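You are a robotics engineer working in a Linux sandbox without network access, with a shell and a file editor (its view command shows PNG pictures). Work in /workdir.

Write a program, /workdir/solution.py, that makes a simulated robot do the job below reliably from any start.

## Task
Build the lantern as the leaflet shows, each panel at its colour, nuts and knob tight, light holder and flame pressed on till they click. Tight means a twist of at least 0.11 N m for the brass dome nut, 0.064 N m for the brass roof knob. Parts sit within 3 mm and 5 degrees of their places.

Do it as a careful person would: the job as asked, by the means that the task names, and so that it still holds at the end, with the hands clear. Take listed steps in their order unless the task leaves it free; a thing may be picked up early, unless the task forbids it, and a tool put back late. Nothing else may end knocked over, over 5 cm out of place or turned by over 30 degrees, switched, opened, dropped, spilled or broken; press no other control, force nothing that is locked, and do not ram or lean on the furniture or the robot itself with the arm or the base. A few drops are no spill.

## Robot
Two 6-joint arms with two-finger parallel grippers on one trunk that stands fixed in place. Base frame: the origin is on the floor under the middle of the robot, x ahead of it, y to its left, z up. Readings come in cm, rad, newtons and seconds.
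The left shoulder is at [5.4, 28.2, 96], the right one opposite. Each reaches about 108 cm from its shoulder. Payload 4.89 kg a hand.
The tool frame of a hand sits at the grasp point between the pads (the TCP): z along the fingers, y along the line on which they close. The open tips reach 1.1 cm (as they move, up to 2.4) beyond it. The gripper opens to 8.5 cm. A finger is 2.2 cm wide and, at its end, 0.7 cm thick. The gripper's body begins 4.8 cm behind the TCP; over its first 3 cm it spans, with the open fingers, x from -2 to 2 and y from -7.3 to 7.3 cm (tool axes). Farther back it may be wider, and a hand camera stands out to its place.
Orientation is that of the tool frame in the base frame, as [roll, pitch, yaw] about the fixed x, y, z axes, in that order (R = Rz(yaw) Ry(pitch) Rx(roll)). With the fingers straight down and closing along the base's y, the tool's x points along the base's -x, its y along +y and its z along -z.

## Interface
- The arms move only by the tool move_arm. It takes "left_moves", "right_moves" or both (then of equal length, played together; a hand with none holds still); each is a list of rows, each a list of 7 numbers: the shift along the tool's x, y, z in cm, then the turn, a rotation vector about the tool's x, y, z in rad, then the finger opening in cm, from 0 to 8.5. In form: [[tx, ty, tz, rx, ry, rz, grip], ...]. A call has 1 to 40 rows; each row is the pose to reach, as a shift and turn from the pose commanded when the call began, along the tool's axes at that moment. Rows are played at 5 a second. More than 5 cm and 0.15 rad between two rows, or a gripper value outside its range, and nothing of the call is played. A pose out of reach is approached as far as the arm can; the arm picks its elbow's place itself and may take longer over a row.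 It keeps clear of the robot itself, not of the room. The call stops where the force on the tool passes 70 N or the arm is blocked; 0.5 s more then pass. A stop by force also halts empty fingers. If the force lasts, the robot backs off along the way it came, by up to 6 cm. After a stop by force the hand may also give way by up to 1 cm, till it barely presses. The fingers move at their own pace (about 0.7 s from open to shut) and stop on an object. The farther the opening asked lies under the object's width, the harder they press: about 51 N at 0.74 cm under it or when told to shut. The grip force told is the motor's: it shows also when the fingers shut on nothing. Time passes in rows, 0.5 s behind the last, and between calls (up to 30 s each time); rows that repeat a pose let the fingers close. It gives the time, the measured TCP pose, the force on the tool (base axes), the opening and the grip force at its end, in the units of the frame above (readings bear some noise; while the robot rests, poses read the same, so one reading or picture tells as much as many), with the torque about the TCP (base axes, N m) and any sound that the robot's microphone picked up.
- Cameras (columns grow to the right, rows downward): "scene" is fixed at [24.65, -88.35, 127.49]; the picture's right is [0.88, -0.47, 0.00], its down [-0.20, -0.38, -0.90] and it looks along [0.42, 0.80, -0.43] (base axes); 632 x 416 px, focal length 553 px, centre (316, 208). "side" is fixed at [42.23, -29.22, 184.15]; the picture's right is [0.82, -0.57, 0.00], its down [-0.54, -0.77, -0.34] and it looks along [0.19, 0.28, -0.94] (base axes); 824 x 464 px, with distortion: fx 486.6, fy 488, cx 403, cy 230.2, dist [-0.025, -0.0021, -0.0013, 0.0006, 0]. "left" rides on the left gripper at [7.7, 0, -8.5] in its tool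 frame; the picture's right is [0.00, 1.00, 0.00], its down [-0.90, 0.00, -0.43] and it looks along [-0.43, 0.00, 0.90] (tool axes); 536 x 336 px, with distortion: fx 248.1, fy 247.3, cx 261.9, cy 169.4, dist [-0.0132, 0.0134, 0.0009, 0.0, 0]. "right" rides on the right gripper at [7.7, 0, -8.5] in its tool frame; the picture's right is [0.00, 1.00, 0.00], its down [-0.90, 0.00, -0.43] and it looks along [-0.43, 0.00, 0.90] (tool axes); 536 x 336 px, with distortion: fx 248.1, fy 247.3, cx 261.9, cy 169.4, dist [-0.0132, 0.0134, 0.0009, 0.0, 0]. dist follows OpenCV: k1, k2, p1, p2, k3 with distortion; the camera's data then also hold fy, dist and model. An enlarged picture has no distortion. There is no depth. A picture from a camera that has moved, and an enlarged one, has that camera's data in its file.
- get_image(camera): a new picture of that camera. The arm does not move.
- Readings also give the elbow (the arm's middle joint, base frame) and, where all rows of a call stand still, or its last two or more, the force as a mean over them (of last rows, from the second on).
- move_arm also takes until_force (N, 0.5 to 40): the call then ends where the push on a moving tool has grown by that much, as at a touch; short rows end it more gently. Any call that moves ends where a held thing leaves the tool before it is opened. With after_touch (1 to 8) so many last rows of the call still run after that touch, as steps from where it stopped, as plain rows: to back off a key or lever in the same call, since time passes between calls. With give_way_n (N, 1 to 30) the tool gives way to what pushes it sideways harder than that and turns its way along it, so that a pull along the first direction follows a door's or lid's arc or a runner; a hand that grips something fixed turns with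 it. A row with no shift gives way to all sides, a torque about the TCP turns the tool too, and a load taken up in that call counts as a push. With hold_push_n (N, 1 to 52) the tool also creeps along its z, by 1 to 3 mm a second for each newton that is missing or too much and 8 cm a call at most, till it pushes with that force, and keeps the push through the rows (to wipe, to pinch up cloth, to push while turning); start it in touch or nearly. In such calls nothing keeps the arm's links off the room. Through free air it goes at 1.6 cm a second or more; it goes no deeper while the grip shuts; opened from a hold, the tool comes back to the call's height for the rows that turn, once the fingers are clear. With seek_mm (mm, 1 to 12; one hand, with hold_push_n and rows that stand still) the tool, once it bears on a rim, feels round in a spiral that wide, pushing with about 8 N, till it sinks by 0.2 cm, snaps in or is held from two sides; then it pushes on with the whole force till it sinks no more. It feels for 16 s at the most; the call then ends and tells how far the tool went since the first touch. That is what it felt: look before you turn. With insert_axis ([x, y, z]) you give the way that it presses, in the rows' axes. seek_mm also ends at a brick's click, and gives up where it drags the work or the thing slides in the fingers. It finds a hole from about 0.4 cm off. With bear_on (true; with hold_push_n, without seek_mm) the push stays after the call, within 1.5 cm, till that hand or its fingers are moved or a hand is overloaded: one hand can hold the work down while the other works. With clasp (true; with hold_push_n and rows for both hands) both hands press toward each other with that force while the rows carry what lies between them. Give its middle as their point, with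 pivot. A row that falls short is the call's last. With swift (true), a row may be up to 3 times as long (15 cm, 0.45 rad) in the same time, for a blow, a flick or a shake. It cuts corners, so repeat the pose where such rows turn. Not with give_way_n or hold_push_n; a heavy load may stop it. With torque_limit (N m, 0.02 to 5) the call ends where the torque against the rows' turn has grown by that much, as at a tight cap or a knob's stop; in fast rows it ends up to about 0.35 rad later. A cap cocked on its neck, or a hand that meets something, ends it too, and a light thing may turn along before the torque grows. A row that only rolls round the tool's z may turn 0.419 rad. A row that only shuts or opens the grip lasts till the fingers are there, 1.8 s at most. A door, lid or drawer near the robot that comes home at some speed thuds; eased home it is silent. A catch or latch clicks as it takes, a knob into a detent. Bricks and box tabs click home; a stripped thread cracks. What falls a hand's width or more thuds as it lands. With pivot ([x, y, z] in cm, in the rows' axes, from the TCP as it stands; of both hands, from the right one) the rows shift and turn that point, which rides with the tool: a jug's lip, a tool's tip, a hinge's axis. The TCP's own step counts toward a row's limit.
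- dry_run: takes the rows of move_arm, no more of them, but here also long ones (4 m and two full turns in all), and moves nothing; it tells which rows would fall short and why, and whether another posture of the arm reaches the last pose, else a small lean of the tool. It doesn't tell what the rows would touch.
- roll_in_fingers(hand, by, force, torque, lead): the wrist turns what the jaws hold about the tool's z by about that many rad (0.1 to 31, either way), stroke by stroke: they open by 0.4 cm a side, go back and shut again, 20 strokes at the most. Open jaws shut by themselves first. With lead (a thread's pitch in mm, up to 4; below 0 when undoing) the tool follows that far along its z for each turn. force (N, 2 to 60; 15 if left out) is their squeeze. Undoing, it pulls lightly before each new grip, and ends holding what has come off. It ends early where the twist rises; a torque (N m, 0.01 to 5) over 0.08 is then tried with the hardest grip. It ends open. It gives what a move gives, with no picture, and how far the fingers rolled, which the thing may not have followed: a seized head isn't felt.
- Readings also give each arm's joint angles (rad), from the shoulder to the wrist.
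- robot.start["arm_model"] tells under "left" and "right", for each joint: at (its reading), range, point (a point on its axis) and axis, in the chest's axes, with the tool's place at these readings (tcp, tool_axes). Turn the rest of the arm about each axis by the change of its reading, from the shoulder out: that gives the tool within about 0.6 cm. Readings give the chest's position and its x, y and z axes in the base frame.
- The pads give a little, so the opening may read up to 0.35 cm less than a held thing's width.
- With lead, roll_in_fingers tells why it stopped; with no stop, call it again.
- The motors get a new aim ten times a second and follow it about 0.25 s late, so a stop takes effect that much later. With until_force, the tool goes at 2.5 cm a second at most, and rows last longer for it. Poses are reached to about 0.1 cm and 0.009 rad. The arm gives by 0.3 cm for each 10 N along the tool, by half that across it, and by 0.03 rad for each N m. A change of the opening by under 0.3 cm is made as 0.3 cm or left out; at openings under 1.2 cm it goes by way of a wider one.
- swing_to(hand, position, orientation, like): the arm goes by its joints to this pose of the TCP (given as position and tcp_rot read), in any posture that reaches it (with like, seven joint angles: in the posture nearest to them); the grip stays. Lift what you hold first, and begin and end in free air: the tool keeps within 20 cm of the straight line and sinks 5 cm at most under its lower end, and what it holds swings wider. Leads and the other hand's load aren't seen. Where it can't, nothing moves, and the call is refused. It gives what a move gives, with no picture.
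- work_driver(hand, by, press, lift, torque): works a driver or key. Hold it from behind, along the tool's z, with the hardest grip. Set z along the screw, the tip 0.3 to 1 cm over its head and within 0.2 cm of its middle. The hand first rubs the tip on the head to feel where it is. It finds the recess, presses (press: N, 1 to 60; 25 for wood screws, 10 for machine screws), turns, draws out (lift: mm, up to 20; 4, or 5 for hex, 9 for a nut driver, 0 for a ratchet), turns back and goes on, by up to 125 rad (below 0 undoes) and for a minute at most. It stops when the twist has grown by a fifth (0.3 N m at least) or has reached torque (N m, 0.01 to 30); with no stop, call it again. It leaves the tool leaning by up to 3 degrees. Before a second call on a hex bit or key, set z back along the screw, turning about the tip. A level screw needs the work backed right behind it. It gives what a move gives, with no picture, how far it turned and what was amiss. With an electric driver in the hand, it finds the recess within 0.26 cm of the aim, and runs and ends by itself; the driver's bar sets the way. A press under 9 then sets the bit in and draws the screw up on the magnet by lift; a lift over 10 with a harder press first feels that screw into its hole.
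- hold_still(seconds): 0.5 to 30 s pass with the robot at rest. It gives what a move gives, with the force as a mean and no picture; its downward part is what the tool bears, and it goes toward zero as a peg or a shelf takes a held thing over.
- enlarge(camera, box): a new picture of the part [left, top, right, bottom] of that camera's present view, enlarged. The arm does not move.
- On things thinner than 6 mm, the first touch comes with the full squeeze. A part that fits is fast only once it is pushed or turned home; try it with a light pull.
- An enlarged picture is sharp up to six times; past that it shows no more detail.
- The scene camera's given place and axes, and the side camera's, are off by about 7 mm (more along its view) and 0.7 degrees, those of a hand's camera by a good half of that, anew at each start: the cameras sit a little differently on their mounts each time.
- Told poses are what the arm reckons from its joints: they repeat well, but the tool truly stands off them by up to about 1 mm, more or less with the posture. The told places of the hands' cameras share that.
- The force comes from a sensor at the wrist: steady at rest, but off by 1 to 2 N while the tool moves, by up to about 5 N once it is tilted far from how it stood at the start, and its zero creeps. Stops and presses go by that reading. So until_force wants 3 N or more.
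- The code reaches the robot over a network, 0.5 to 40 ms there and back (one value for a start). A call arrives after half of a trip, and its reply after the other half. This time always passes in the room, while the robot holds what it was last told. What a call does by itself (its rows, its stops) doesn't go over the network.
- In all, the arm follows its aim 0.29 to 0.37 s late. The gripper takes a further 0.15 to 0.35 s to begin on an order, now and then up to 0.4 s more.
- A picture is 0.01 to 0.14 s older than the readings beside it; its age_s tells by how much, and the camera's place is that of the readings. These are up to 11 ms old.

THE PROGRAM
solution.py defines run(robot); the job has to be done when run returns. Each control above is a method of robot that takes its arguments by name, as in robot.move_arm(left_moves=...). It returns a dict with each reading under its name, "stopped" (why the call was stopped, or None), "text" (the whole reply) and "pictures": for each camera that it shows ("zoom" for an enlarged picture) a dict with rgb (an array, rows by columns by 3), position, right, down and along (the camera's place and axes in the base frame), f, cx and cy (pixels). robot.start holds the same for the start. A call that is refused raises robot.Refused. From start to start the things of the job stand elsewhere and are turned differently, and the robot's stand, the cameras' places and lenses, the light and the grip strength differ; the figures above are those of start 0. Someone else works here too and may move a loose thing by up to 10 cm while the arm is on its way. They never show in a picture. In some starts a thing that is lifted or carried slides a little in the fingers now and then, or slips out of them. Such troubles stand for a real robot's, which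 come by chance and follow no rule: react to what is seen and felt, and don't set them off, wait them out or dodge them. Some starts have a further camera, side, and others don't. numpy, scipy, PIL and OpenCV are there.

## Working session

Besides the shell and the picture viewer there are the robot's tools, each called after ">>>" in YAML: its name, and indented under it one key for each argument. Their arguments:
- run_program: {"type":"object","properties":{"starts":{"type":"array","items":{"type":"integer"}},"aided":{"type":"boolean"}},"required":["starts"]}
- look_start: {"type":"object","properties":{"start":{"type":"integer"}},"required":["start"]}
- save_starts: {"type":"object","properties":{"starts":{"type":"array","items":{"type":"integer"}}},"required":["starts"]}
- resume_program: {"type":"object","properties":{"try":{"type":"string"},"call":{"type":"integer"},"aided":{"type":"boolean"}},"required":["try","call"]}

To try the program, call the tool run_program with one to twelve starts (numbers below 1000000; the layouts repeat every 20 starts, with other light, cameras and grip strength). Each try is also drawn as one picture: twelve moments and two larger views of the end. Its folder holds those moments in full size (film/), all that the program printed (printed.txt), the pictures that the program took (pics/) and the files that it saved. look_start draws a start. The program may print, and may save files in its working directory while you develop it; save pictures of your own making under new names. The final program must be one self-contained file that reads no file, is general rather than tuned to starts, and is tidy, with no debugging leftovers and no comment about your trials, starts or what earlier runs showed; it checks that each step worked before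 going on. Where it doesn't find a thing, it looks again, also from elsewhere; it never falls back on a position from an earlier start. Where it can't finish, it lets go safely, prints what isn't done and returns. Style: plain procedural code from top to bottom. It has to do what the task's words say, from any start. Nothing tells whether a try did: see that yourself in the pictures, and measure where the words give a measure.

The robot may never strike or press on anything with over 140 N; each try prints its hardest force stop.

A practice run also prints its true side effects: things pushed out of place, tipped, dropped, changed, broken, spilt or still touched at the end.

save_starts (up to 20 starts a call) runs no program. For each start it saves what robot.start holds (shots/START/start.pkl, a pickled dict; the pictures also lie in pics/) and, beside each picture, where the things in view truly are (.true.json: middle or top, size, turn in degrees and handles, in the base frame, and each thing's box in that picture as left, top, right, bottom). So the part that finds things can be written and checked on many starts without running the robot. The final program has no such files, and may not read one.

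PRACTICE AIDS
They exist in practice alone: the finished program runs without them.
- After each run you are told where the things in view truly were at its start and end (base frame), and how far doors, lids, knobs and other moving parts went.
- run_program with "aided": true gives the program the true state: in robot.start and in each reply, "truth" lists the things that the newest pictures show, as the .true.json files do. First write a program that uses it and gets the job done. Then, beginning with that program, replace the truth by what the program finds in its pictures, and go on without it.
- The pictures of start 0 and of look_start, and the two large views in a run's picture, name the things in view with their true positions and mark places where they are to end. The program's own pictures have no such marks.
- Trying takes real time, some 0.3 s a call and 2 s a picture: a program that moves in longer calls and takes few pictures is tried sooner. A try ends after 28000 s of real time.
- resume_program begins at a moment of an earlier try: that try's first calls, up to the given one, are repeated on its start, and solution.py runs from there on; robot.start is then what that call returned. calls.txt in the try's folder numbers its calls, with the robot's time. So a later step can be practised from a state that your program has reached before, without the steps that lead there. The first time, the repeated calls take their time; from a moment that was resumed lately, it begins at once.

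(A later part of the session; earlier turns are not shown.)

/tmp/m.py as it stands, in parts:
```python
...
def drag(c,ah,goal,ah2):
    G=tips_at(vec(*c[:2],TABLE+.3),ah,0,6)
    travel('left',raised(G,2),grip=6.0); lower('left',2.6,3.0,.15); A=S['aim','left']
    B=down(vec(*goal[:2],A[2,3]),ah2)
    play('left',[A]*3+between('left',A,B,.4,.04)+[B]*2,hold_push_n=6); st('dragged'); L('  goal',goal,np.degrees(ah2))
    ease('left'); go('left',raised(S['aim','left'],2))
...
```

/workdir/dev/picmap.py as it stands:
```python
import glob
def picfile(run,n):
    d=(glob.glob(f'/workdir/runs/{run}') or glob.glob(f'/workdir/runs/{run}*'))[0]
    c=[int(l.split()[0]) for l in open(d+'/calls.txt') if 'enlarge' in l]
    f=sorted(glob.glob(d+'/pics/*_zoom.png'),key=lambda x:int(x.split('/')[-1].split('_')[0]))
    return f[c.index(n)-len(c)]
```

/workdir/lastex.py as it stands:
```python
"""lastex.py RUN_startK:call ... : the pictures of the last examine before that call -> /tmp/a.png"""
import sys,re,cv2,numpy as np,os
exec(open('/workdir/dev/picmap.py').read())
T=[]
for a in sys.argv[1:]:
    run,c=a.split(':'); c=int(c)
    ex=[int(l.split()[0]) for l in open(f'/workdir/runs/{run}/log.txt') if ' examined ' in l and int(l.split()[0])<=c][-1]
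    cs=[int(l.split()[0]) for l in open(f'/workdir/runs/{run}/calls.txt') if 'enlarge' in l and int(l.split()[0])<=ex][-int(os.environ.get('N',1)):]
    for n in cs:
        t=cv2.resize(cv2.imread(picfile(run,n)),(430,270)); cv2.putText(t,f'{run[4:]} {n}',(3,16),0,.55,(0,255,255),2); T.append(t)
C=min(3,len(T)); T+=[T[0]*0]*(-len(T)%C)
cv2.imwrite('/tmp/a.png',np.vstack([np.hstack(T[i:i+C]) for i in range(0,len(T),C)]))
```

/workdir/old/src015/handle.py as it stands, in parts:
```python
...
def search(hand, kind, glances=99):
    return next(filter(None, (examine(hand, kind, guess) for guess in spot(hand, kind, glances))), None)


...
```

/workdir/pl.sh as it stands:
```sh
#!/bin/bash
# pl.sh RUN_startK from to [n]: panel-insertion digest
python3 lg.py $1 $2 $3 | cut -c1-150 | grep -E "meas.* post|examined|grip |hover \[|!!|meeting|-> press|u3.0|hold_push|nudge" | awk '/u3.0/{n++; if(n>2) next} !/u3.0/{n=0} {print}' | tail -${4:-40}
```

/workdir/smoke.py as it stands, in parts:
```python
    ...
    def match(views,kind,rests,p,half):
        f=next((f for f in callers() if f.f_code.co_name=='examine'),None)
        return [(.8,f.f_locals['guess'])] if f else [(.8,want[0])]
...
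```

```bash
cd /workdir && N=2 python3 lastex.py 021_start42:753 021_start43:532 021_start44:791 021_start43:1047 021_start45:1100 021_start47:1410; for a in "45 1044 1390" "47 1368 1650"; do set -- $a; ./pl.sh 021_start$1 $2 $3 70 | grep -v "put_panel\|meas"; done
```

```text
1044 2228.9 !! INJECTED drop of green at [77.18 -3.97 94.35]
1044 2228.9 !! hover the green slipped out of the fingers
1078 2300.2 examined green q 1.88 [80.68 -13.75 74.14] yaw 82.7 tilt 83.4
1078 2300.2 grip left [78.55 -8.17 75.87] z [0.19 0.04 -0.98] x [-0.22 0.98 -0.] w 8.6 8.5
1084 2317.4 move l {u3.0} [78.5 -8.18 75.91] F [0.9 0.9 1.4] w 8.51 | s13 TOUCH
1087 2327.8 move l {'hold_push_n': np.float64(6.8)} [81.14 -7.69 75.42] F [0.1 -1.1 5.7] w 8.64 | 
1089 2331.4 meeting [70.78 -7.75 95.83] takes [0. 0.3 -0.96] gives [-0.05 -0.91 -0.4] tips [0. 0. 7.91] views 1
1120 2400.5 -> hover [75.54 -25.9 98.53] yaw -175.4 tilt 179.8
1127 2409.3 move r {u3.0} [75.66 -25.9 97.85] F [-0.3 1.5 1.4] w 0.29 | s9 TOUCH
1129 2413.2 move r {u3.0} [75.53 -25.91 97.84] F [-0.1 1.2 1.2] w 0.29 | s10 TOUCH
1219 2545.7 !! enter the green does not go in
1235 2567.5 -> hover [75.55 -25.92 98.48] yaw -175.5 tilt 179.8
1242 2576.3 move r {u3.0} [75.51 -25.92 97.82] F [0.4 1.9 0.3] w 0.29 | s9 TOUCH
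1244 2579.9 move r {u3.0} [75.55 -25.9 97.84] F [-0.1 2. 0.5] w 0.29 | s8 TOUCH
1349 2725.7 !! enter the green does not go in
1359 2738.7 meeting [71.48 -5.27 95.58] takes [-0. -0. -1.] gives [0.43 0.75 -0.5] tips [-0. -2.01 5.5] views 1
1375 2775.7 meeting [70.78 -6.47 96.02] takes [0. 0. -1.] gives [0.44 -0.76 -0.49] tips [0. 0. 7.91] views 1
1368 2761.0 !! INJECTED drop of pink at [77.24 25.62 86.78]
1368 2761.0 !! take the pink slipped out of the fingers
1400 2821.4 examined pink q 1.45 [76.77 22.93 74.7] yaw 178.6 tilt 0.0
1400 2821.4 grip right [76.8 23.9 84.75] z [0.01 0.56 -0.83] x [-0.02 -0.83 -0.56] w 0.3 1.7
1407 2839.3 move r {u3.0} [76.83 23.93 84.7] F [-0.6 -0.1 0.6] w 1.73 | 
1417 2857.9 -> hover [80.9 -12.65 98.3] yaw -165.3 tilt 145.6
1419 2861.2 move r {u3.0} [80.84 -12.64 97.91] F [-0.7 -0.1 2.6] w 0.29 | s7 TOUCH
1426 2869.7 move r {u3.0} [80.88 -12.7 97.93] F [-0.6 -0.7 3.] w 0.29 | s7 TOUCH
1528 3004.1 !! enter the pink does not go in
1547 3030.8 -> hover [80.9 -12.65 98.3] yaw -165.3 tilt 145.6
1550 3035.2 move r {u3.0} [80.91 -12.73 97.92] F [-0.3 -0.3 3.1] w 0.29 | s7 TOUCH
1557 3043.7 move r {u3.0} [80.91 -12.7 97.92] F [-0.7 -0.8 3.1] w 0.29 | s7 TOUCH
1646 3164.5 !! enter the pink does not go in
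```

View /tmp/a.png

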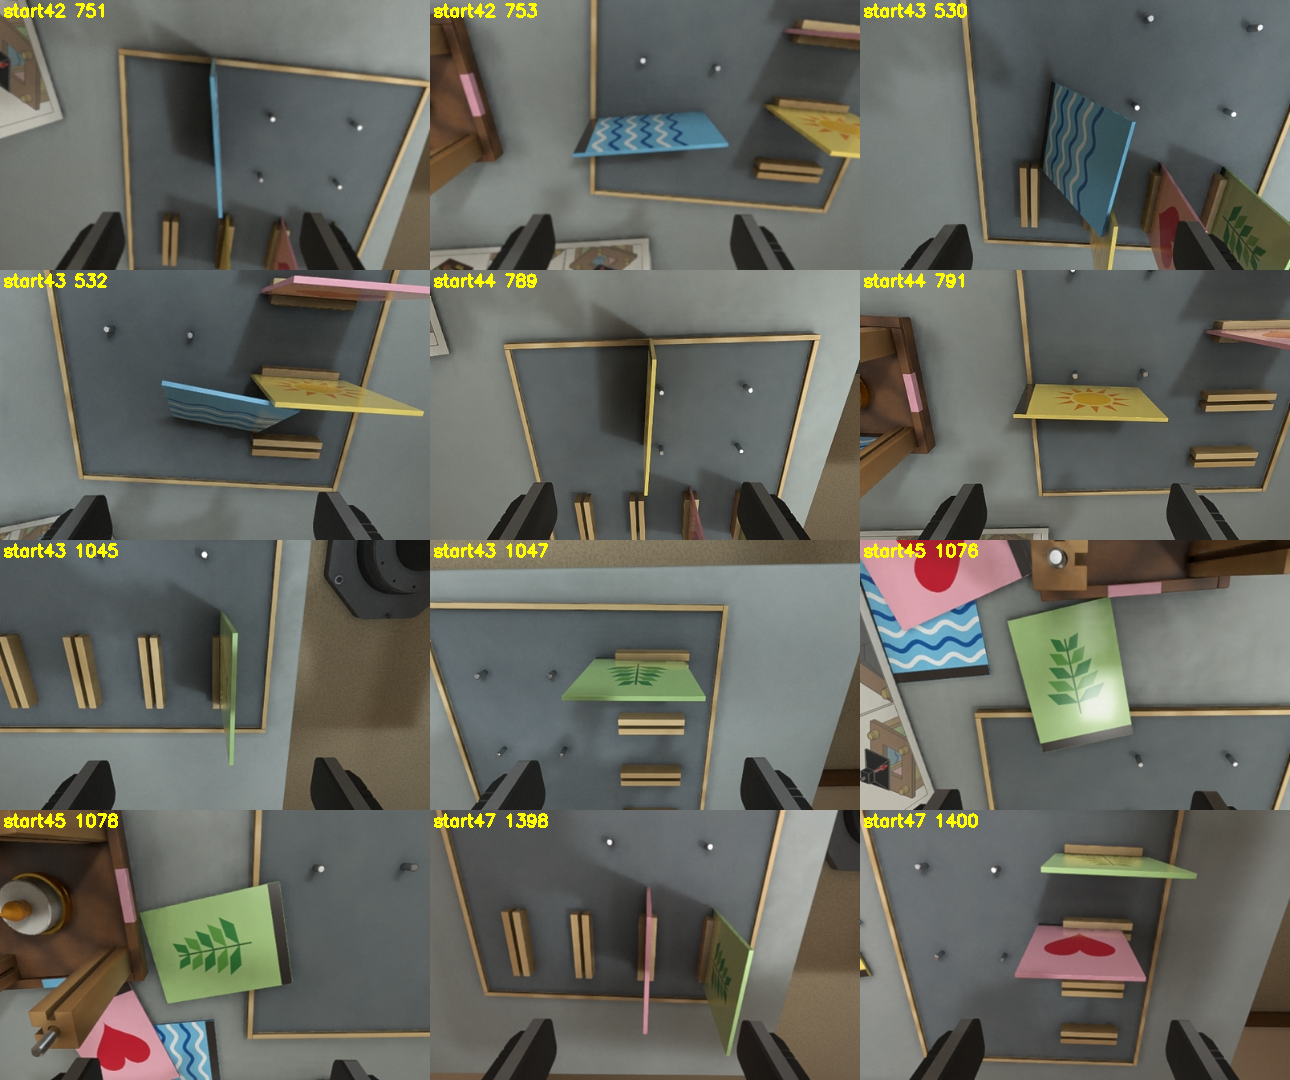

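```bash
cd /workdir && python3 - <<'E'
import re,glob
for d in sorted(glob.glob('runs/021_*')):
    log=open(d+'/log.txt').read().split('\n'); res={int(l.split()[0]):l for l in open(d+'/res.txt').read().split('\n') if l.strip()}
    ex=None; tr=''
    for i,l in enumerate(log):
        if ' meas ' in l and 'TRUE' in l: tr=l[l.index('TRUE'):].split(' ag')[0]
        if ' examined ' in l: ex=l[12:].strip().replace('examined ','')+' '+tr
        if ' grip ' in l and 'w 8.6' in l:
            print(d[-2:],l[:5],ex); print('     ',l[14:].strip()[:70])
            j=i+1
            while j<len(log) and 'straddle' not in log[j] and '!!' not in log[j]: j+=1
            if '!!' in log[j]: print('      ',log[j][12:80]); continue
            n=int(log[j].split()[0]); out=[]
            for k in range(n-1,n+5):
                if k in res:
                    m=re.search(r'F (\[.*?\]) w (\S+) (\S+)',res[k]); e=re.search(r'err mm (\[.*?\])',res[k]).group(1)
                    out.append('%s w%s %s'%(re.sub(' +',' ',m.group(1)),m.group(2),m.group(3)))
            print('      ',' | '.join(out[2:]))
            k=next((x for x in log[j:j+14] if '!!' in x),None); print('       ->',k[12:70] if k else 'ok')
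E
```

```text
35 1074  pink q 1.85 [67.51  1.14 74.21] yaw 35.4 tilt 90.1 TRUE [61.5, 1.0] z74.0 y92.0 t90
      grip left [61.55  1.66 75.48] z [ 0.  -0.1 -1. ] x [-1.   -0.03 -0.  ]
       [ 0.5 -0.5 0.4] w8.51 0N | [-0.1 2. 7.6] w8.66 2N | [0.6 0.9 6.4] w8.66 19N | [ 0.2 -0.4 -0.4] w8.66 19N
       -> ok
35 1207  green q 1.94 [66.2  31.13 76.01] yaw -178.6 tilt 89.6 TRUE [66.1, 25.2] z74.6 y-180.0 t90
      grip left [65.57 25.18 75.79] z [ 0.18 -0.   -0.98] x [0. 1. 0.] w 8.6
       [ 0.6 -0.7 -0.1] w8.51 0N | [ 1.6 -2. 5.8] w8.66 3N | [ 2.4 -0.8 7.1] w8.36 4N | [ 0.3 -0.8 -0.6] w8.25 0N
       -> !! check_hold the green slipped out of the fingers
35 1255  green q 1.82 [69.32 31.17 75.6 ] yaw 177.9 tilt 90.6 TRUE [69.5, 25.2] z74.6 y-178.0 t90
      grip left [70.6  25.26 76.43] z [-0.34 -0.01 -0.94] x [-0.03  1.   -0.
       [ 1. -1.1 1.4] w8.51 0N | [ 3.9 -0.9 7.8] w8.55 1N | [ 3.8 -0.4 9.6] w8.40 8N | [ 0.5 -1. 0. ] w8.25 0N
       -> !! check_hold the green slipped out of the fingers
35 1302  green q 1.78 [67.28 31.2  75.6 ] yaw 176.2 tilt 90.7 TRUE [67.3, 25.2] z74.6 y-180.0 t90
      grip left [66.56 25.25 75.79] z [ 0.17  0.   -0.98] x [-0.01  1.    0.
       [-1.5 0.1 0.3] w8.51 0N | [-3.6 -1.2 9.2] w8.66 3N | [ 1.8 -1.7 6.3] w8.10 3N
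       -> !! take the fingers did not close on the green
35 1347  green q 1.90 [69.89 31.24 75.67] yaw 178.4 tilt 90.4 TRUE [70.0, 25.3] z74.6 y-179.0 t90
      grip left [71.11 25.31 76.49] z [-0.35 -0.01 -0.94] x [-0.02  1.   -0.
       [-0.1 -1.8 0.8] w8.51 1N | [ 3.3 -2.1 6.5] w8.55 1N | [ 3. -0.1 9.3] w8.36 6N | [ 0.5 -1.3 0.2] w8.25 0N
       -> !! check_hold the green slipped out of the fingers
35 1391  green q 1.81 [67.8  31.35 75.62] yaw 177.0 tilt 90.4 TRUE [67.8, 25.4] z74.6 y179.0 t90
      grip left [66.98 25.41 75.8 ] z [ 0.18 -0.   -0.98] x [-0.01 -1.   -0.
       [-0.2 -0.5 1.1] w8.51 0N | [-3.9 0.7 10.2] w8.66 2N | [-1. -0.7 3.6] w8.10 2N | [-1.3 -0.2 0.6] w8.51 0N
       -> !! take the fingers did not close on the green
35 1434  green q 1.73 [70.49 31.27 75.57] yaw 175.7 tilt 90.7 TRUE [70.5, 25.3] z74.6 y180.0 t90
      grip left [71.57 25.32 76.41] z [-0.33 -0.   -0.94] x [-0.  1. -0.] w 
       [ 0.9 -1.8 1.2] w8.51 0N | [ 3.4 -2.2 8.7] w8.58 2N | [3.3 0.2 9.7] w8.36 6N | [ 0.2 -0.9 -0.4] w8.25 0N
       -> !! check_hold the green slipped out of the fingers
37  545  blue q 1.84 [76.82 -2.04 75.51] yaw 93.5 tilt 92.3 TRUE [71.2, -4.0] z74.0 y-71.0 t93
      grip left [70.95 -3.27 75.69] z [ 0.05 -0.14 -0.99] x [-0.95 -0.33 -0.
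       [-1. 0.1 -0.4] w8.49 0N | [-1.8 2.3 5.4] w8.53 2N | [-1.4 2.3 6.3] w8.31 4N | [-0.2 0.2 0.4] w8.53 0N
       -> !! take the fingers did not close on the blue
37  581  blue q 1.84 [77.57 -3.99 75.26] yaw 97.1 tilt 91.5 TRUE [71.9, -5.9] z74.0 y-71.0 t92
      grip left [71.7  -5.2  75.65] z [ 0.05 -0.13 -0.99] x [-0.95 -0.32 -0.
       [-0.4 -0.1 -0.2] w8.53 0N | [-1.5 2.8 4.6] w8.53 0N | [-0.4 1.1 6.1] w8.28 3N | [-0.4 -0.3 0.8] w8.53 0N
       -> !! take the fingers did not close on the blue
37  620  blue q 1.84 [78.32 -5.94 75.14] yaw 100.0 tilt 91.0 TRUE [72.7, -7.8] z74.0 y-71.0 t92
      grip left [72.44 -7.13 75.64] z [ 0.04 -0.13 -0.99] x [-0.95 -0.31 -0.
       !! take the blue lies where no hand can take it
37  652  blue q 1.84 [76.81 -6.87 75.03] yaw 101.1 tilt 90.3 TRUE [71.0, -8.3] z74.0 y-76.0 t91
      grip left [70.87 -7.61 75.62] z [ 0.03 -0.13 -0.99] x [-0.97 -0.24 -0.
       [0.1 1.4 0.4] w8.53 1N | [-4.8 5.7 5.7] w8.56 1N | [-3.3 2.8 6.7] w8.28 1N | [ 0.1 -0.1 0.4] w8.53 0N
       -> !! take the fingers did not close on the blue
37  721  blue q 1.84 [77.4  -8.08 75.  ] yaw 100.6 tilt 89.4 TRUE [71.5, -8.8] z74.0 y-83.0 t90
      grip left [71.42 -8.14 75.56] z [ 0.01 -0.12 -0.99] x [0.99 0.12 0.  ]
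       [-0.1 0.1 -0.3] w8.53 0N | [-3.3 5.8 4.7] w8.56 1N | [-1.3 3.2 5.5] w8.31 4N | [ 0. -0.4 0.4] w8.53 0N
       -> !! take the fingers did not close on the blue
37  860  yellow q 1.93 [83.73  1.24 76.09] yaw -83.2 tilt 89.9 TRUE [77.9, 0.5] z74.6 y-83.0 t90
      grip left [77.91 -0.16 75.84] z [-0.02  0.19 -0.98] x [-0.99 -0.12 -0.
       [-0.3 -0.4 0.8] w8.53 0N | [-0.1 -3.8 7.6] w8.68 4N | [-0.2 -0.8 9.7] w8.49 18N | [-0.4 -0.6 -0.8] w8.49 17N
       -> ok
37  984  pink q 1.90 [80.25 11.07 75.18] yaw 153.7 tilt 72.5 TRUE [74.7, 12.0] z74.6 y-100.0 t73
      grip left [74.37 10.47 76.93] z [ 0.09  0.46 -0.88] x [-0.98  0.19 -0.
       [-0.7 -0.9 1. ] w8.53 0N | [-0.9 -3.2 3.8] w8.59 1N | [-1.5 -2.8 4.3] w8.59 17N | [-0.5 -0.4 -0.2] w8.56 17N
       -> ok
38  911  blue q 1.86 [79.11  4.49 76.23] yaw -85.5 tilt 90.3 TRUE [73.2, 4.2] z74.6 y-87.0 t90
      grip left [73.22  3.47 75.85] z [-0.01  0.19 -0.98] x [-1.   -0.06 -0.
       [0.3 0.1 1.5] w8.52 0N | [ 0.6 -3.8 9.2] w8.64 3N | [ 0.2 -3.8 11.3] w8.47 9N | [0.8 0.6 0.9] w8.23 0N
       -> !! check_hold the blue slipped out of the fingers
38 1053  blue q 1.85 [79.94  8.87 75.97] yaw -78.9 tilt 90.1 TRUE [74.1, 7.8] z74.6 y-79.0 t90
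      grip left [74.23  7.05 75.86] z [-0.04  0.19 -0.98] x [-0.98 -0.19 -0.
       [ 1.6 -1.2 2.4] w8.52 0N | [-0.6 -3.5 8.2] w8.64 2N | [-1.5 -2.3 11.7] w8.45 16N | [0.2 0.6 1.1] w8.45 21N
       -> ok
38 1227  yellow q 1.72 [74.64 11.17 77.3 ] yaw 9.2 tilt 101.4 TRUE [68.9, 10.7] z74.6 y-85.0 t101
      grip left [68.93  9.53 76.42] z [-0.03  0.33 -0.94] x [-1.   -0.09 -0.
       [0.4 0.4 2.8] w8.52 0N | [-0.1 -2.1 8.7] w8.64 1N | [-1.3 -1.5 8.8] w8.64 21N | [0.2 0.2 0.8] w8.64 21N
       -> ok
38 1676  green q 1.88 [79.86 -2.17 74.24] yaw -86.7 tilt 77.4 TRUE [80.1, -8.0] z74.0 y-178.0 t78
      grip left [79.08 -8.01 76.13] z [ 0.26  0.01 -0.97] x [-0.03  1.    0.
       [-0.3 -0.3 -0.9] w8.52 0N | [-2. -0.2 4.8] w8.56 1N | [-2.3 0.4 5.6] w8.56 20N | [ 0.1 0.1 -1.2] w8.56 19N
       -> ok
44 1344  green q 1.88 [62.38 18.21 76.29] yaw 95.1 tilt 91.2 TRUE [68.3, 18.3] z74.6 y-89.0 t90
      grip left [68.35 16.93 76.96] z [-0.01  0.48 -0.88] x [-1.   -0.01 -0.
       [ 0.9 -3.3 -0.3] w8.48 0N | [ 0.6 -4. 3.7] w8.56 3N | [ 1. -2.5 -0.2] w8.20 0N
       -> !! take the fingers did not close on the green
44 1391  green q 1.92 [62.45 19.   76.33] yaw 94.6 tilt 91.3 TRUE [68.3, 19.0] z74.6 y-90.0 t90
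      grip left [68.41 17.66 77.  ] z [-0.    0.49 -0.87] x [1. 0. 0.] w 8.6
       [ 1.2 -3.5 -0.1] w8.48 0N | [ 1.4 -4.5 2.1] w8.60 2N | [ 1.8 -2.8 3.8] w8.60 19N | [ 1. -1.9 -0.8] w8.60 19N
       -> ok
45 1078  green q 1.88 [ 80.68 -13.75  74.14] yaw 82.7 tilt 83.4 TRUE [79.1, -7.0] z74.0 y-167.0 t96
      grip left [78.55 -8.17 75.87] z [ 0.19  0.04 -0.98] x [-0.22  0.98 -0.
       [0.4 0.5 0.8] w8.51 0N | [ 0.1 -1.1 5.7] w8.64 2N | [ 0.6 -1.4 5.7] w8.64 18N | [0.2 1. 0. ] w8.64 18N
       -> ok
47  782  blue q 1.85 [75.12 -0.64 74.28] yaw -93.7 tilt 89.7 TRUE [70.4, -4.2] z74.0 y-53.0 t90
      grip left [69.97 -3.69 75.55] z [ 0.07 -0.09 -0.99] x [-0.8  -0.61 -0.
       [-3.7 3.4 2.2] w8.52 0N | [-2.2 4.3 8.7] w8.57 1N | [-0.2 0.3 11.1] w8.16 11N | [ 0.6 -0.4 0.4] w8.52 0N
       -> !! take the fingers did not close on the blue
47  839  blue q 1.85 [76.52 -2.42 74.23] yaw -115.0 tilt 89.2 TRUE [71.8, -6.0] z74.0 y-52.0 t90
      grip left [71.37 -5.49 75.55] z [ 0.07 -0.09 -0.99] x [-0.79 -0.61 -0.
       [-1.2 2.6 1.1] w8.52 0N | [-4.9 6.7 8.8] w8.57 1N | [-3.7 6.4 11.9] w8.16 13N | [ 0.1 -0.2 0.9] w8.52 0N
       -> !! take the fingers did not close on the blue
47  933  blue q 1.85 [77.82 -2.32 74.24] yaw -127.2 tilt 89.2 TRUE [73.0, -5.7] z74.0 y-55.0 t90
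      grip left [72.55 -5.17 75.55] z [ 0.07 -0.1  -0.99] x [-0.82 -0.58 -0.
       [-0.3 0. 0.5] w8.52 0N | [-2.8 4.1 7.2] w8.57 2N | [-3.5 5.2 10.8] w8.16 12N | [ 0.3 -0.2 0.3] w8.52 0N
       -> !! take the fingers did not close on the blue
47 1102  yellow q 1.88 [83.6  -3.04 74.59] yaw 82.6 tilt 90.2 TRUE [78.2, -5.5] z74.3 y-65.0 t90
      grip left [77.89 -4.89 75.65] z [ 0.06 -0.13 -0.99] x [-0.91 -0.42 -0.
       [0.3 0.4 0.6] w8.52 0N | [-3.2 8.3 7.8] w8.47 0N | [-2.8 8.1 7.6] w8.47 0N | [0.3 0.1 0.7] w8.52 0N
       -> !! take the fingers did not close on the yellow
```

```bash
cd /workdir
python3 - <<'E'
import re,glob
import numpy as np
rows=[]
for d in sorted(glob.glob('runs/01[5-9]_*')+glob.glob('runs/02*_*')):
    try: log=open(d+'/log.txt').read().split('\n')
    except: continue
    take=None
    for i,l in enumerate(log):
        m=re.match(r' *(\d+) +([\d.]+) +take (\w+)',l)
        if m: take=(int(m.group(1)),m.group(3))
        if 'left the tool' in l and ' move ' in l and take:
            nxt=' '.join(log[i:i+3])
            if 'slipped' not in nxt or 'INJECTED' in nxt: continue
            who=re.search(r'!! (\w+) the (\w+) slipped',nxt)
            pos=re.search(r'\[(.*?)\] F',l).group(1).split()
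            rows.append((who.group(2) if who else '?',who.group(1) if who else '?',d[5:],int(l.split()[0])-take[0],pos))
for r in sorted(rows): print(*r[:4],' '.join(r[4]))
E
```

```text
? ? 017_start10 58 61.97 8.5 77.33
? ? 017_start13 34 64.92 9.23 76.23
blue hand_over 015_start11 10 61.79 11.65 98.53
blue hand_over 019_start21 10 82.31 5.33 99.6
blue hover 019_start31 25 70.28 1.47 103.27
flame set_down 021_start38 12 80.23 -6.95 82.39
flame set_down 021_start38 12 87.08 -70.56 81.93
flame take 015_start11 7 56.47 -44.76 80.75
frame hover 019_start22 9 75.64 -36.68 93.16
frame take 015_start3 6 76.37 -47.65 80.73
frame take 015_start3 7 76.39 -47.8 80.87
green hover 021_start44 8 67.6 10.6 89.84
holder bring 019_start27 16 79.89 -15.53 87.87
holder hover 021_start36 8 83.9 -28.3 82.05
knob bring 019_start27 18 66.31 -62.82 82.81
knob free_place 015_start3 10 65.89 -50.89 96.74
knob set_down 015_start3 13 63.47 -51.08 96.81
knob take 019_start22 12 73.58 -54.97 79.75
load press 015_start1 27 86.3 -17.22 79.55
load press 015_start11 29 71.95 -8.66 79.52
load press 015_start19 35 86.27 -13.07 79.54
load press 015_start2 28 76.21 -16.08 79.53
load press 015_start6 33 81.14 -12.3 79.54
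nut back_off 019_start26 9 67.92 -43.89 96.13
nut bring 019_start27 24 70.74 -68.55 80.02
nut free_place 019_start27 9 78.01 -25.04 91.22
nut free_place 019_start31 9 64.21 -33.61 96.74
nut free_place 019_start31 14 57.81 -31.14 89.83
nut hover 019_start20 10 62.44 -38.25 96.39
nut hover 019_start24 9 61.24 -49.67 91.15
nut hover 019_start26 10 69.79 -33.93 92.63
nut hover 019_start31 10 57.07 -31.78 93.34
nut hover 019_start31 10 63.65 -33.19 96.05
nut take 019_start20 8 60.53 -21.17 77.64
pink hover 018_start1 29 81.73 -2.57 102.95
pink put_panel 018_start1 70 72.12 13.45 98.58
post bring 019_start24 17 58.44 -72.48 95.2
post free_place 015_start19 10 74.27 -4.37 105.61
post free_place 019_start24 9 82.72 -2.48 89.83
post free_place 021_start47 11 79.99 11.7 102.93
post hover 018_start8 9 72.44 1.38 102.93
post hover 019_start24 11 71.49 -9.71 102.76
post hover 021_start38 10 74.92 -11.82 102.77
post hover 021_start44 10 64.37 10.51 102.96
post hover 021_start47 11 81.93 1.4 99.77
post seat 015_start19 18 75.2 -7.79 93.58
roof take 015_start0 6 80.98 -48.36 82.88
roof take 019_start20 8 80.92 -48.34 83.04
yellow hand_over 015_start3 9 59.11 -4.1 98.49
yellow hand_over 018_start1 43 79.71 0.89 99.69
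yellow hover 018_start14 9 76.05 -20.97 99.27
```

```bash
cd /workdir && g(){ echo "== $1"; python3 lg.py $1 $2 $3 | cut -c1-130 | grep -E "meas|detect|examined|!!" | grep -v "meas.* base\|meas.* rod" | head -${4:-14}; }; g 021_start36 54 110 12; g 021_start39 59 110 12; g 021_start42 108 160 16; g 021_start46 275 320 22; python3 - <<'E'
import sys,re,cv2,numpy as np,os,json
exec(open('/workdir/dev/picmap.py').read())
T=[]
for run,c,k in (('021_start36',54,3),('021_start39',59,3),('021_start42',108,3),('021_start46',275,3)):
    loc=[int(l.split()[0]) for l in open(f'runs/{run}/log.txt') if ' locate ' in l and int(l.split()[0])>=c][0]
    cs=[int(l.split()[0]) for l in open(f'runs/{run}/calls.txt') if 'enlarge' in l and int(l.split()[0])>loc][:k]
    for n in cs:
        t=cv2.resize(cv2.imread(picfile(run,n)),(430,270)); cv2.putText(t,f'{run[4:]} {n}',(3,16),0,.55,(0,255,255),2); T.append(t)
cv2.imwrite('/tmp/a.png',np.vstack([np.hstack(T[i:i+3]) for i in range(0,len(T),3)]))
E
```

```text
== 021_start36
 54 108.0 !! hover the holder slipped out of the fingers
 54 108.0 !! put_holder the holder slipped out of the fingers
 70 131.8 detect holder z74.3 0.83(84,-28) 0.34(104,-21)
 74 138.6 meas #16 holder n2 sh 0.55 [83.88 -28.46 76.49] yaw -0.7 tilt 6.3 ag 0.83
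 74 138.6 meas #17 holder n2 sh 0.57 [83.92 -28.45 76.5] yaw 1.0 tilt 8.2 ag 0.83
 74 138.6 examined holder q 1.48 [83.88 -28.46 76.49] yaw -0.7 tilt 6.3
 76 142.1 detect holder z74.3 0.70(84,-28)
 79 148.8 detect holder z74.3 0.83(84,-29) 0.32(104,-22)
 84 158.6 meas #18 holder n2 sh 0.78 [83.68 -28.38 76.84] yaw -0.5 tilt 1.7 ag 0.84
 84 158.6 meas #19 holder n2 sh 0.52 [83.9 -28.49 76.53] yaw -6.0 tilt 7.6 ag 0.84
 84 158.6 examined holder q 1.72 [83.7 -28.39 76.84] yaw -0.5 tilt 0.0
 86 160.5 detect holder z74.3 0.85(85,-28)
== 021_start39
 59 118.1 !! INJECTED drop of holder at [88.37 -30.06 90.71]
 59 118.1 !! hover the holder slipped out of the fingers
 59 118.1 !! put_holder the holder slipped out of the fingers
 75 142.5 detect holder z74.3 0.82(89,-30)
 79 149.6 meas #16 holder n2 sh 0.36 [88.48 -30.36 76.21] yaw -0.1 tilt 2.2 ag 0.88
 79 149.6 meas #17 holder n2 sh 0.43 [88.56 -30.39 76.28] yaw -1.9 tilt 8.5 ag 0.88
 79 149.6 examined holder q 1.33 [88.46 -30.36 76.21] yaw -0.1 tilt 0.0
 81 153.1 detect holder z74.3 0.75(88,-30)
 84 159.9 detect holder z74.3 0.84(88,-31)
 89 169.8 examined holder q 0.00 [88.41 -30.07 88.31] yaw 41.4 tilt 0.0
 91 171.7 detect holder z74.3 0.87(89,-30)
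 95 176.9 detect holder z74.3 0.81(89,-29)
== 021_start42
 108 198.1 !! INJECTED drop of light at [78.19 -33.09 87.2]
 108 198.1 !! hover the light slipped out of the fingers
 108 198.1 !! put_light the light slipped out of the fingers
 122 219.6 meas #36 holder n2 sh 0.48 [76.15 -16.06 75.95] yaw 1.8 tilt 0.1 
 124 222.7 detect light z74.3 0.86(79,-33)t159 0.62(99,-33)t90 0.49(79,-26)t90 0.48(98,-23)t159 0.44(74,-26)t90
 124 222.7 detect light z75.9 0.50(78,-26)t90 0.45(73,-27)t90 0.44(73,-5)t90 0.42(83,-16)t90 0.41(81,-5)t159
 124 222.7 detect light z78.3 0.50(78,-27)t90 0.45(74,-27)t90 0.43(74,-7)t90 0.42(80,-8)t90 0.42(80,-27)t90
 124 222.7 detect light z88.9 0.51(73,-19)t159 0.41(79,-20)t159 0.36(79,-27)t159 0.34(68,-24) 0.33(69,-28)t90
 128 230.8 meas #37 light n2 sh 0.87 [78.16 -33.04 76.72] yaw 0.5 tilt 0.8 TRUE [78.2, -33.1] z76.6 y-101.0 t0 ag 0.79
 128 230.8 meas #38 light n2 sh 0.85 [78.16 -33.05 76.73] yaw 0.6 tilt 1.0 TRUE [78.2, -33.1] z76.6 y-101.0 t0 ag 0.78
 128 230.8 meas #39 light n2 sh 0.84 [78.12 -33.03 79.04] yaw -123.1 tilt 178.9 TRUE [78.2, -33.1] z76.6 y-101.0 t0 ag 0.78
 128 230.8 examined light q 1.75 [78.14 -33.03 76.72] yaw 0.5 tilt 0.0
 132 237.6 meas #40 light n2 sh 0.14 [78.16 -25.84 74.53] yaw 0.7 tilt 0.4 TRUE [78.2, -33.1] z76.6 y-101.0 t0 ag 0.45
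 132 237.6 meas #41 light n2 sh 0.14 [77.99 -26.04 74.87] yaw -0.2 tilt 12.1 TRUE [78.2, -33.1] z76.6 y-101.0 t0 ag 0.43
 132 237.6 meas #42 light n2 sh 0.19 [78.9 -25.93 75.38] yaw -95.9 tilt 89.2 TRUE [78.2, -33.1] z76.6 y-101.0 t0 ag 0.47
 132 237.6 examined light q 0.00 [78.58 -27.62 76.2] yaw 90.0 tilt 90.0
== 021_start46
 275 492.4 !! INJECTED drop of post at [84.29 -7.74 102.63]
 275 492.4 !! hover the post slipped out of the fingers
 275 492.4 !! put_post the post slipped out of the fingers
 289 514.5 meas #97 post n2 sh 0.41 [84.39 -7.7 76.19] yaw -110.0 tilt 0.1 TRUE [84.4, -7.6] z76.3 y154.0 t0
 296 524.8 detect post z74.3 0.78(77,3) 0.67(77,6)t44 0.66(69,10)t12 0.63(85,-7) 0.62(68,13)t61
 296 524.8 detect post z75.8 0.62(85,-7)t12 0.61(92,-25)t26 0.61(83,-9)t26 0.60(83,-17)t26 0.59(87,-23)t44
 296 524.8 detect post z78.2 0.66(85,-22)t26 0.63(82,-8)t26 0.61(90,-23)t26 0.61(83,-15)t12 0.61(86,-8)t26
 296 524.8 detect post z88.8 0.53(84,-17)t61 0.46(80,-12)t90 0.45(80,-10)t26 0.45(82,-20)t90 0.45(85,-21)t61
 300 560.9 meas #99 post n2 sh 0.81 [76.86 2.45 74.05] yaw -0.0 tilt 0.3 TRUE [76.8, 2.5] z74.0 y90.0 t0 ag 0.84
 300 560.9 meas #100 post n2 sh 0.81 [76.86 2.45 74.05] yaw -0.0 tilt 0.3 TRUE [76.8, 2.5] z74.0 y90.0 t0 ag 0.84
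 300 560.9 meas #101 post n2 sh 0.91 [76.87 2.45 74.03] yaw -179.9 tilt 0.3 TRUE [76.8, 2.5] z74.0 y90.0 t0 ag 0.84
 300 560.9 meas #102 post n2 sh 0.92 [76.86 2.45 74.03] yaw -179.8 tilt 0.3 TRUE [76.8, 2.5] z74.0 y90.0 t0
 300 560.9 examined post q 1.75 [76.83 2.46 74.03] yaw -179.8 tilt 0.0
 303 567.7 meas #103 post n1 sh 0.93 [76.84 2.37 73.94] yaw -179.9 tilt 0.1 TRUE [76.8, 2.5] z74.0 y90.0 t0
 303 567.7 meas #104 post n4 sh 0.89 [76.84 2.4 74.04] yaw 179.8 tilt 0.2 TRUE [76.8, 2.5] z74.0 y90.0 t0
```

View /tmp/a.png

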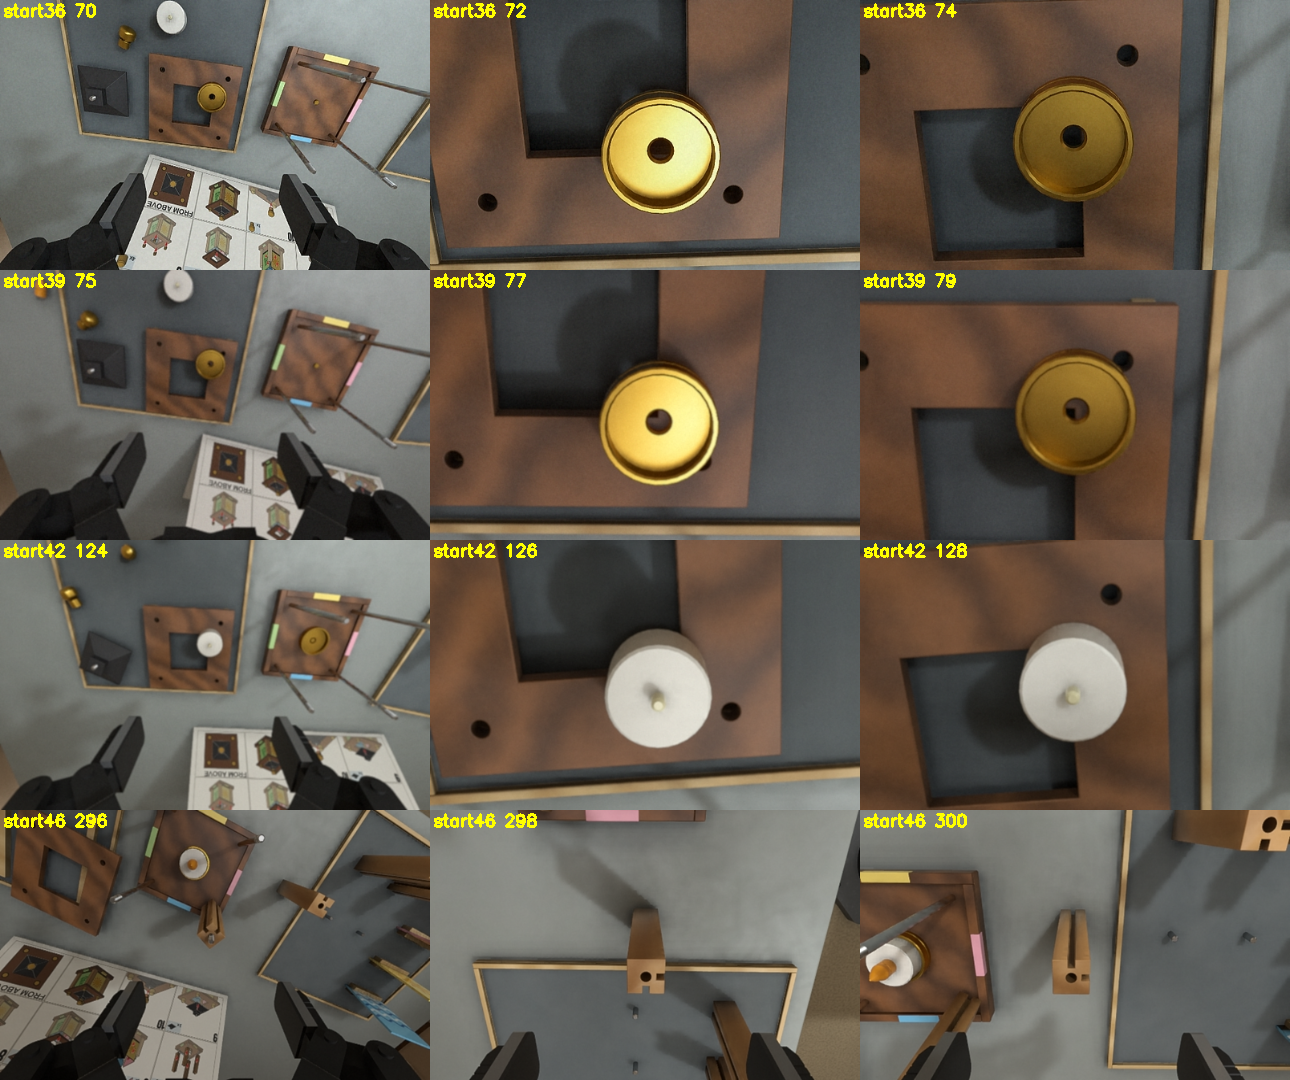

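```bash
cd /workdir && python3 lg.py 021_start38 128 560 | cut -c1-140 | grep -E "meas.* light|examined|grip |hover \[|!!|-> press|u10|hold #|snap|free_place \[|is_there" | grep -v put_flame | awk '/u10/{n++; if(n>2) next} !/u10/{n=0} {print}' | head -70
```

```text
 128 230.7 !! INJECTED drop of light at [75.51 -20.53 93.45]
 128 230.7 !! bring the light slipped out of the fingers
 128 230.7 !! hover the light slipped out of the fingers
 128 230.7 !! put_light the light slipped out of the fingers
 142 252.3 meas #40 light n2 sh 0.30 [75.54 -20.56 76.16] yaw 1.5 tilt 0.1 TRUE [75.6, -20.6] z75.3 y-20.0 t159
 142 252.3 -> is_there 1.0
 147 259.6 meas #41 light n2 sh 0.30 [75.54 -20.55 76.19] yaw 1.5 tilt 0.1 TRUE [75.6, -20.6] z75.3 y-20.0 t159
 147 259.6 -> is_there 0.0
 154 271.6 examined flame q 0.00 [60.98 -50.16 74.94] yaw -1.9 tilt 0.0
 158 278.6 examined flame q 0.00 [62.59 -36.91 74.73] yaw -0.7 tilt 0.0
 166 293.3 examined flame q 0.00 [70.09 -56.02 74.62] yaw 4.0 tilt 0.0
 170 300.3 examined flame q 1.44 [86.04 -67.14 74.77] yaw 14.4 tilt 86.3
 170 300.3 grip right [86.52 -65.85 76.86] z [-0.03 -0.25 -0.97] x [0.12 0.96 -0.25] w 1.28 2.6799999999999997
 181 315.4 hold #66 r flame fits 4 sh 0.56 d [-0.06 0. -0.23] rot [0. 0. 0.]
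 181 315.4 -> free_place [88.46 -70.09 74.72] yaw 16.4 tilt 10.9
 182 317.9 !! set_down the flame slipped out of the fingers
 197 341.4 meas #68 light n2 sh 0.36 [75.53 -20.55 76.12] yaw 1.6 tilt 0.1 TRUE [75.6, -20.6] z75.3 y-20.0 t159
 197 341.4 -> is_there 0.0
 203 352.8 examined flame q 1.56 [86.76 -69.09 74.76] yaw -11.4 tilt 89.8
 203 352.8 grip right [86.5 -70.61 76.85] z [0.05 0.31 -0.95] x [-0.16 -0.94 -0.31] w 1.28 2.6799999999999997
 214 367.4 hold #78 r flame fits 4 sh 0.54 d [-0. 0. -0.] rot [0. 0. 0.]
 218 375.4 -> free_place [71.43 -50.24 74.72] yaw -54.0 tilt 11.4
 221 384.1 hold #82 r flame fits 4 sh 0.27 d [-0. 0. 0.] rot [0. 0. -0.]
 223 385.2 hold #86 r flame fits 4 sh 0.25 d [-0. 0. 0.] rot [0. 0. -0.]
 234 407.4 examined flame q 1.25 [71.43 -50.29 74.64] yaw 3.7 tilt 0.0
 234 407.4 grip right [71.43 -50.29 77.34] z [0. 0. -1.] x [-0.9 0.44 0.] w 1.28 2.6799999999999997
 241 417.6 hold #90 r flame fits 1 sh 0.54 d [0. -0. 0.02] rot [-0. -0. -0.]
 246 425.4 hold #95 r flame fits 4 sh 0.55 d [0. 0. 0.01] rot [0. -0. -0.]
 248 427.4 hold #99 r flame fits 4 sh 0.49 d [0. 0. -0.] rot [0. -0. -0.]
 250 431.0 -> hover [75.57 -20.55 82.32] yaw -178.4 tilt 179.5
 252 434.5 move r {u10.0} [75.6 -20.49 82.25] F [0.1 0.1 1.2] w 1.27 | s7 TOUCH
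 254 438.1 move r {u10.0} [75.52 -20.48 82.19] F [-0.2 0.6 1.4] w 1.27 | s8 TOUCH
 357 583.0 !! enter the flame does not go in
 365 596.6 meas #100 light n2 sh 0.95 [75.58 -20.42 76.99] yaw 1.5 tilt 0.2 TRUE [75.6, -20.4] z76.2 y-24.0 t180
 365 596.6 -> is_there 0.0
 366 596.6 hold #104 r flame fits 4 sh 0.53 d [0. 0. -0.09] rot [0. -0. -0.]
 369 600.3 hold #109 r flame fits 4 sh 0.51 d [0. 0. 0.] rot [0. -0. -0.]
 371 602.1 hold #110 r flame fits 1 sh 0.56 d [0. -0. 0.] rot [-0. -0. -0.]
 373 605.6 -> hover [75.63 -20.42 83.11] yaw -178.6 tilt 179.2
 376 610.4 move r {u10.0} [75.65 -20.43 82.26] F [0.2 -0.1 0.9] w 1.32 | 
 394 644.3 -> press 0.1
 408 666.3 meas #112 light n2 sh 0.24 [75.55 -20.53 76.44] yaw 1.7 tilt 0.0 TRUE [75.7, -20.4] z75.3 y-27.0 t158
 413 673.5 -> is_there 0.0
 419 683.7 examined flame q 1.50 [79.49 -20.3 76.53] yaw -123.2 tilt 93.8
 419 683.7 grip right [79.47 -20.3 78.55] z [0.34 0.01 -0.94] x [-0.94 -0.04 -0.34] w 1.28 2.6799999999999997
 428 695.4 hold #125 r flame fits 4 sh 0.57 d [0.05 -0. 0.13] rot [-0. -0. -0.]
 428 695.4 -> free_place [80.19 -7.02 75.25] yaw 162.0 tilt 90.0
 431 704.3 !! set_down the flame slipped out of the fingers
 446 726.6 meas #127 light n2 sh 0.23 [75.54 -20.56 76.41] yaw 1.7 tilt 0.0 TRUE [75.7, -20.4] z75.3 y-27.0 t158
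 446 726.6 -> is_there 0.0
 454 740.4 examined flame q 1.53 [88.28 -4.27 74.66] yaw -14.7 tilt 90.4
 454 740.4 grip right [88.01 -2.82 76.74] z [0.17 -0.28 -0.95] x [-0.49 0.81 -0.32] w 1.28 2.6799999999999997
 462 751.7 hold #137 r flame fits 4 sh 0.19 d [-0.02 -0. -0.05] rot [-0. -0. -0.01]
 466 761.3 -> free_place [71.41 -50.24 74.73] yaw -53.7 tilt 12.0
 469 769.8 hold #138 r flame fits 1 sh 0.31 d [-0.02 0. 0.01] rot [0. -0. -0.]
 471 770.9 hold #139 r flame fits 1 sh 0.25 d [-0.01 0. 0.01] rot [0. -0. -0.]
 482 792.9 examined flame q 0.00 [70.08 -56.02 74.63] yaw 3.3 tilt 0.0
 486 799.9 examined flame q 1.23 [71.46 -50.16 74.64] yaw 0.0 tilt 0.0
 486 799.9 grip right [71.46 -50.16 77.34] z [0. 0. -1.] x [-0.97 0.26 0.] w 1.28 2.6799999999999997
 493 809.5 hold #151 r flame fits 4 sh 0.56 d [0. 0. 0.03] rot [0. 0. -0.]
 498 817.2 hold #156 r flame fits 4 sh 0.57 d [0. 0. -0.12] rot [0. -0. -0.]
 500 819.2 hold #157 r flame fits 1 sh 0.58 d [0. 0. -0.] rot [0. -0. 0.]
 502 822.7 -> hover [75.56 -20.45 82.36] yaw -178.3 tilt 179.5
 504 826.2 move r {u10.0} [75.65 -20.44 82.16] F [0.5 0.2 1.4] w 1.32 | s8 TOUCH
 511 835.2 move r {u10.0} [75.66 -20.39 82.15] F [0.3 -0.1 1.7] w 1.32 | s8 TOUCH
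 560 903.0 hold #161 r flame fits 4 sh 0.54 d [-0. 0. 0.] rot [0. 0. -0.]
```

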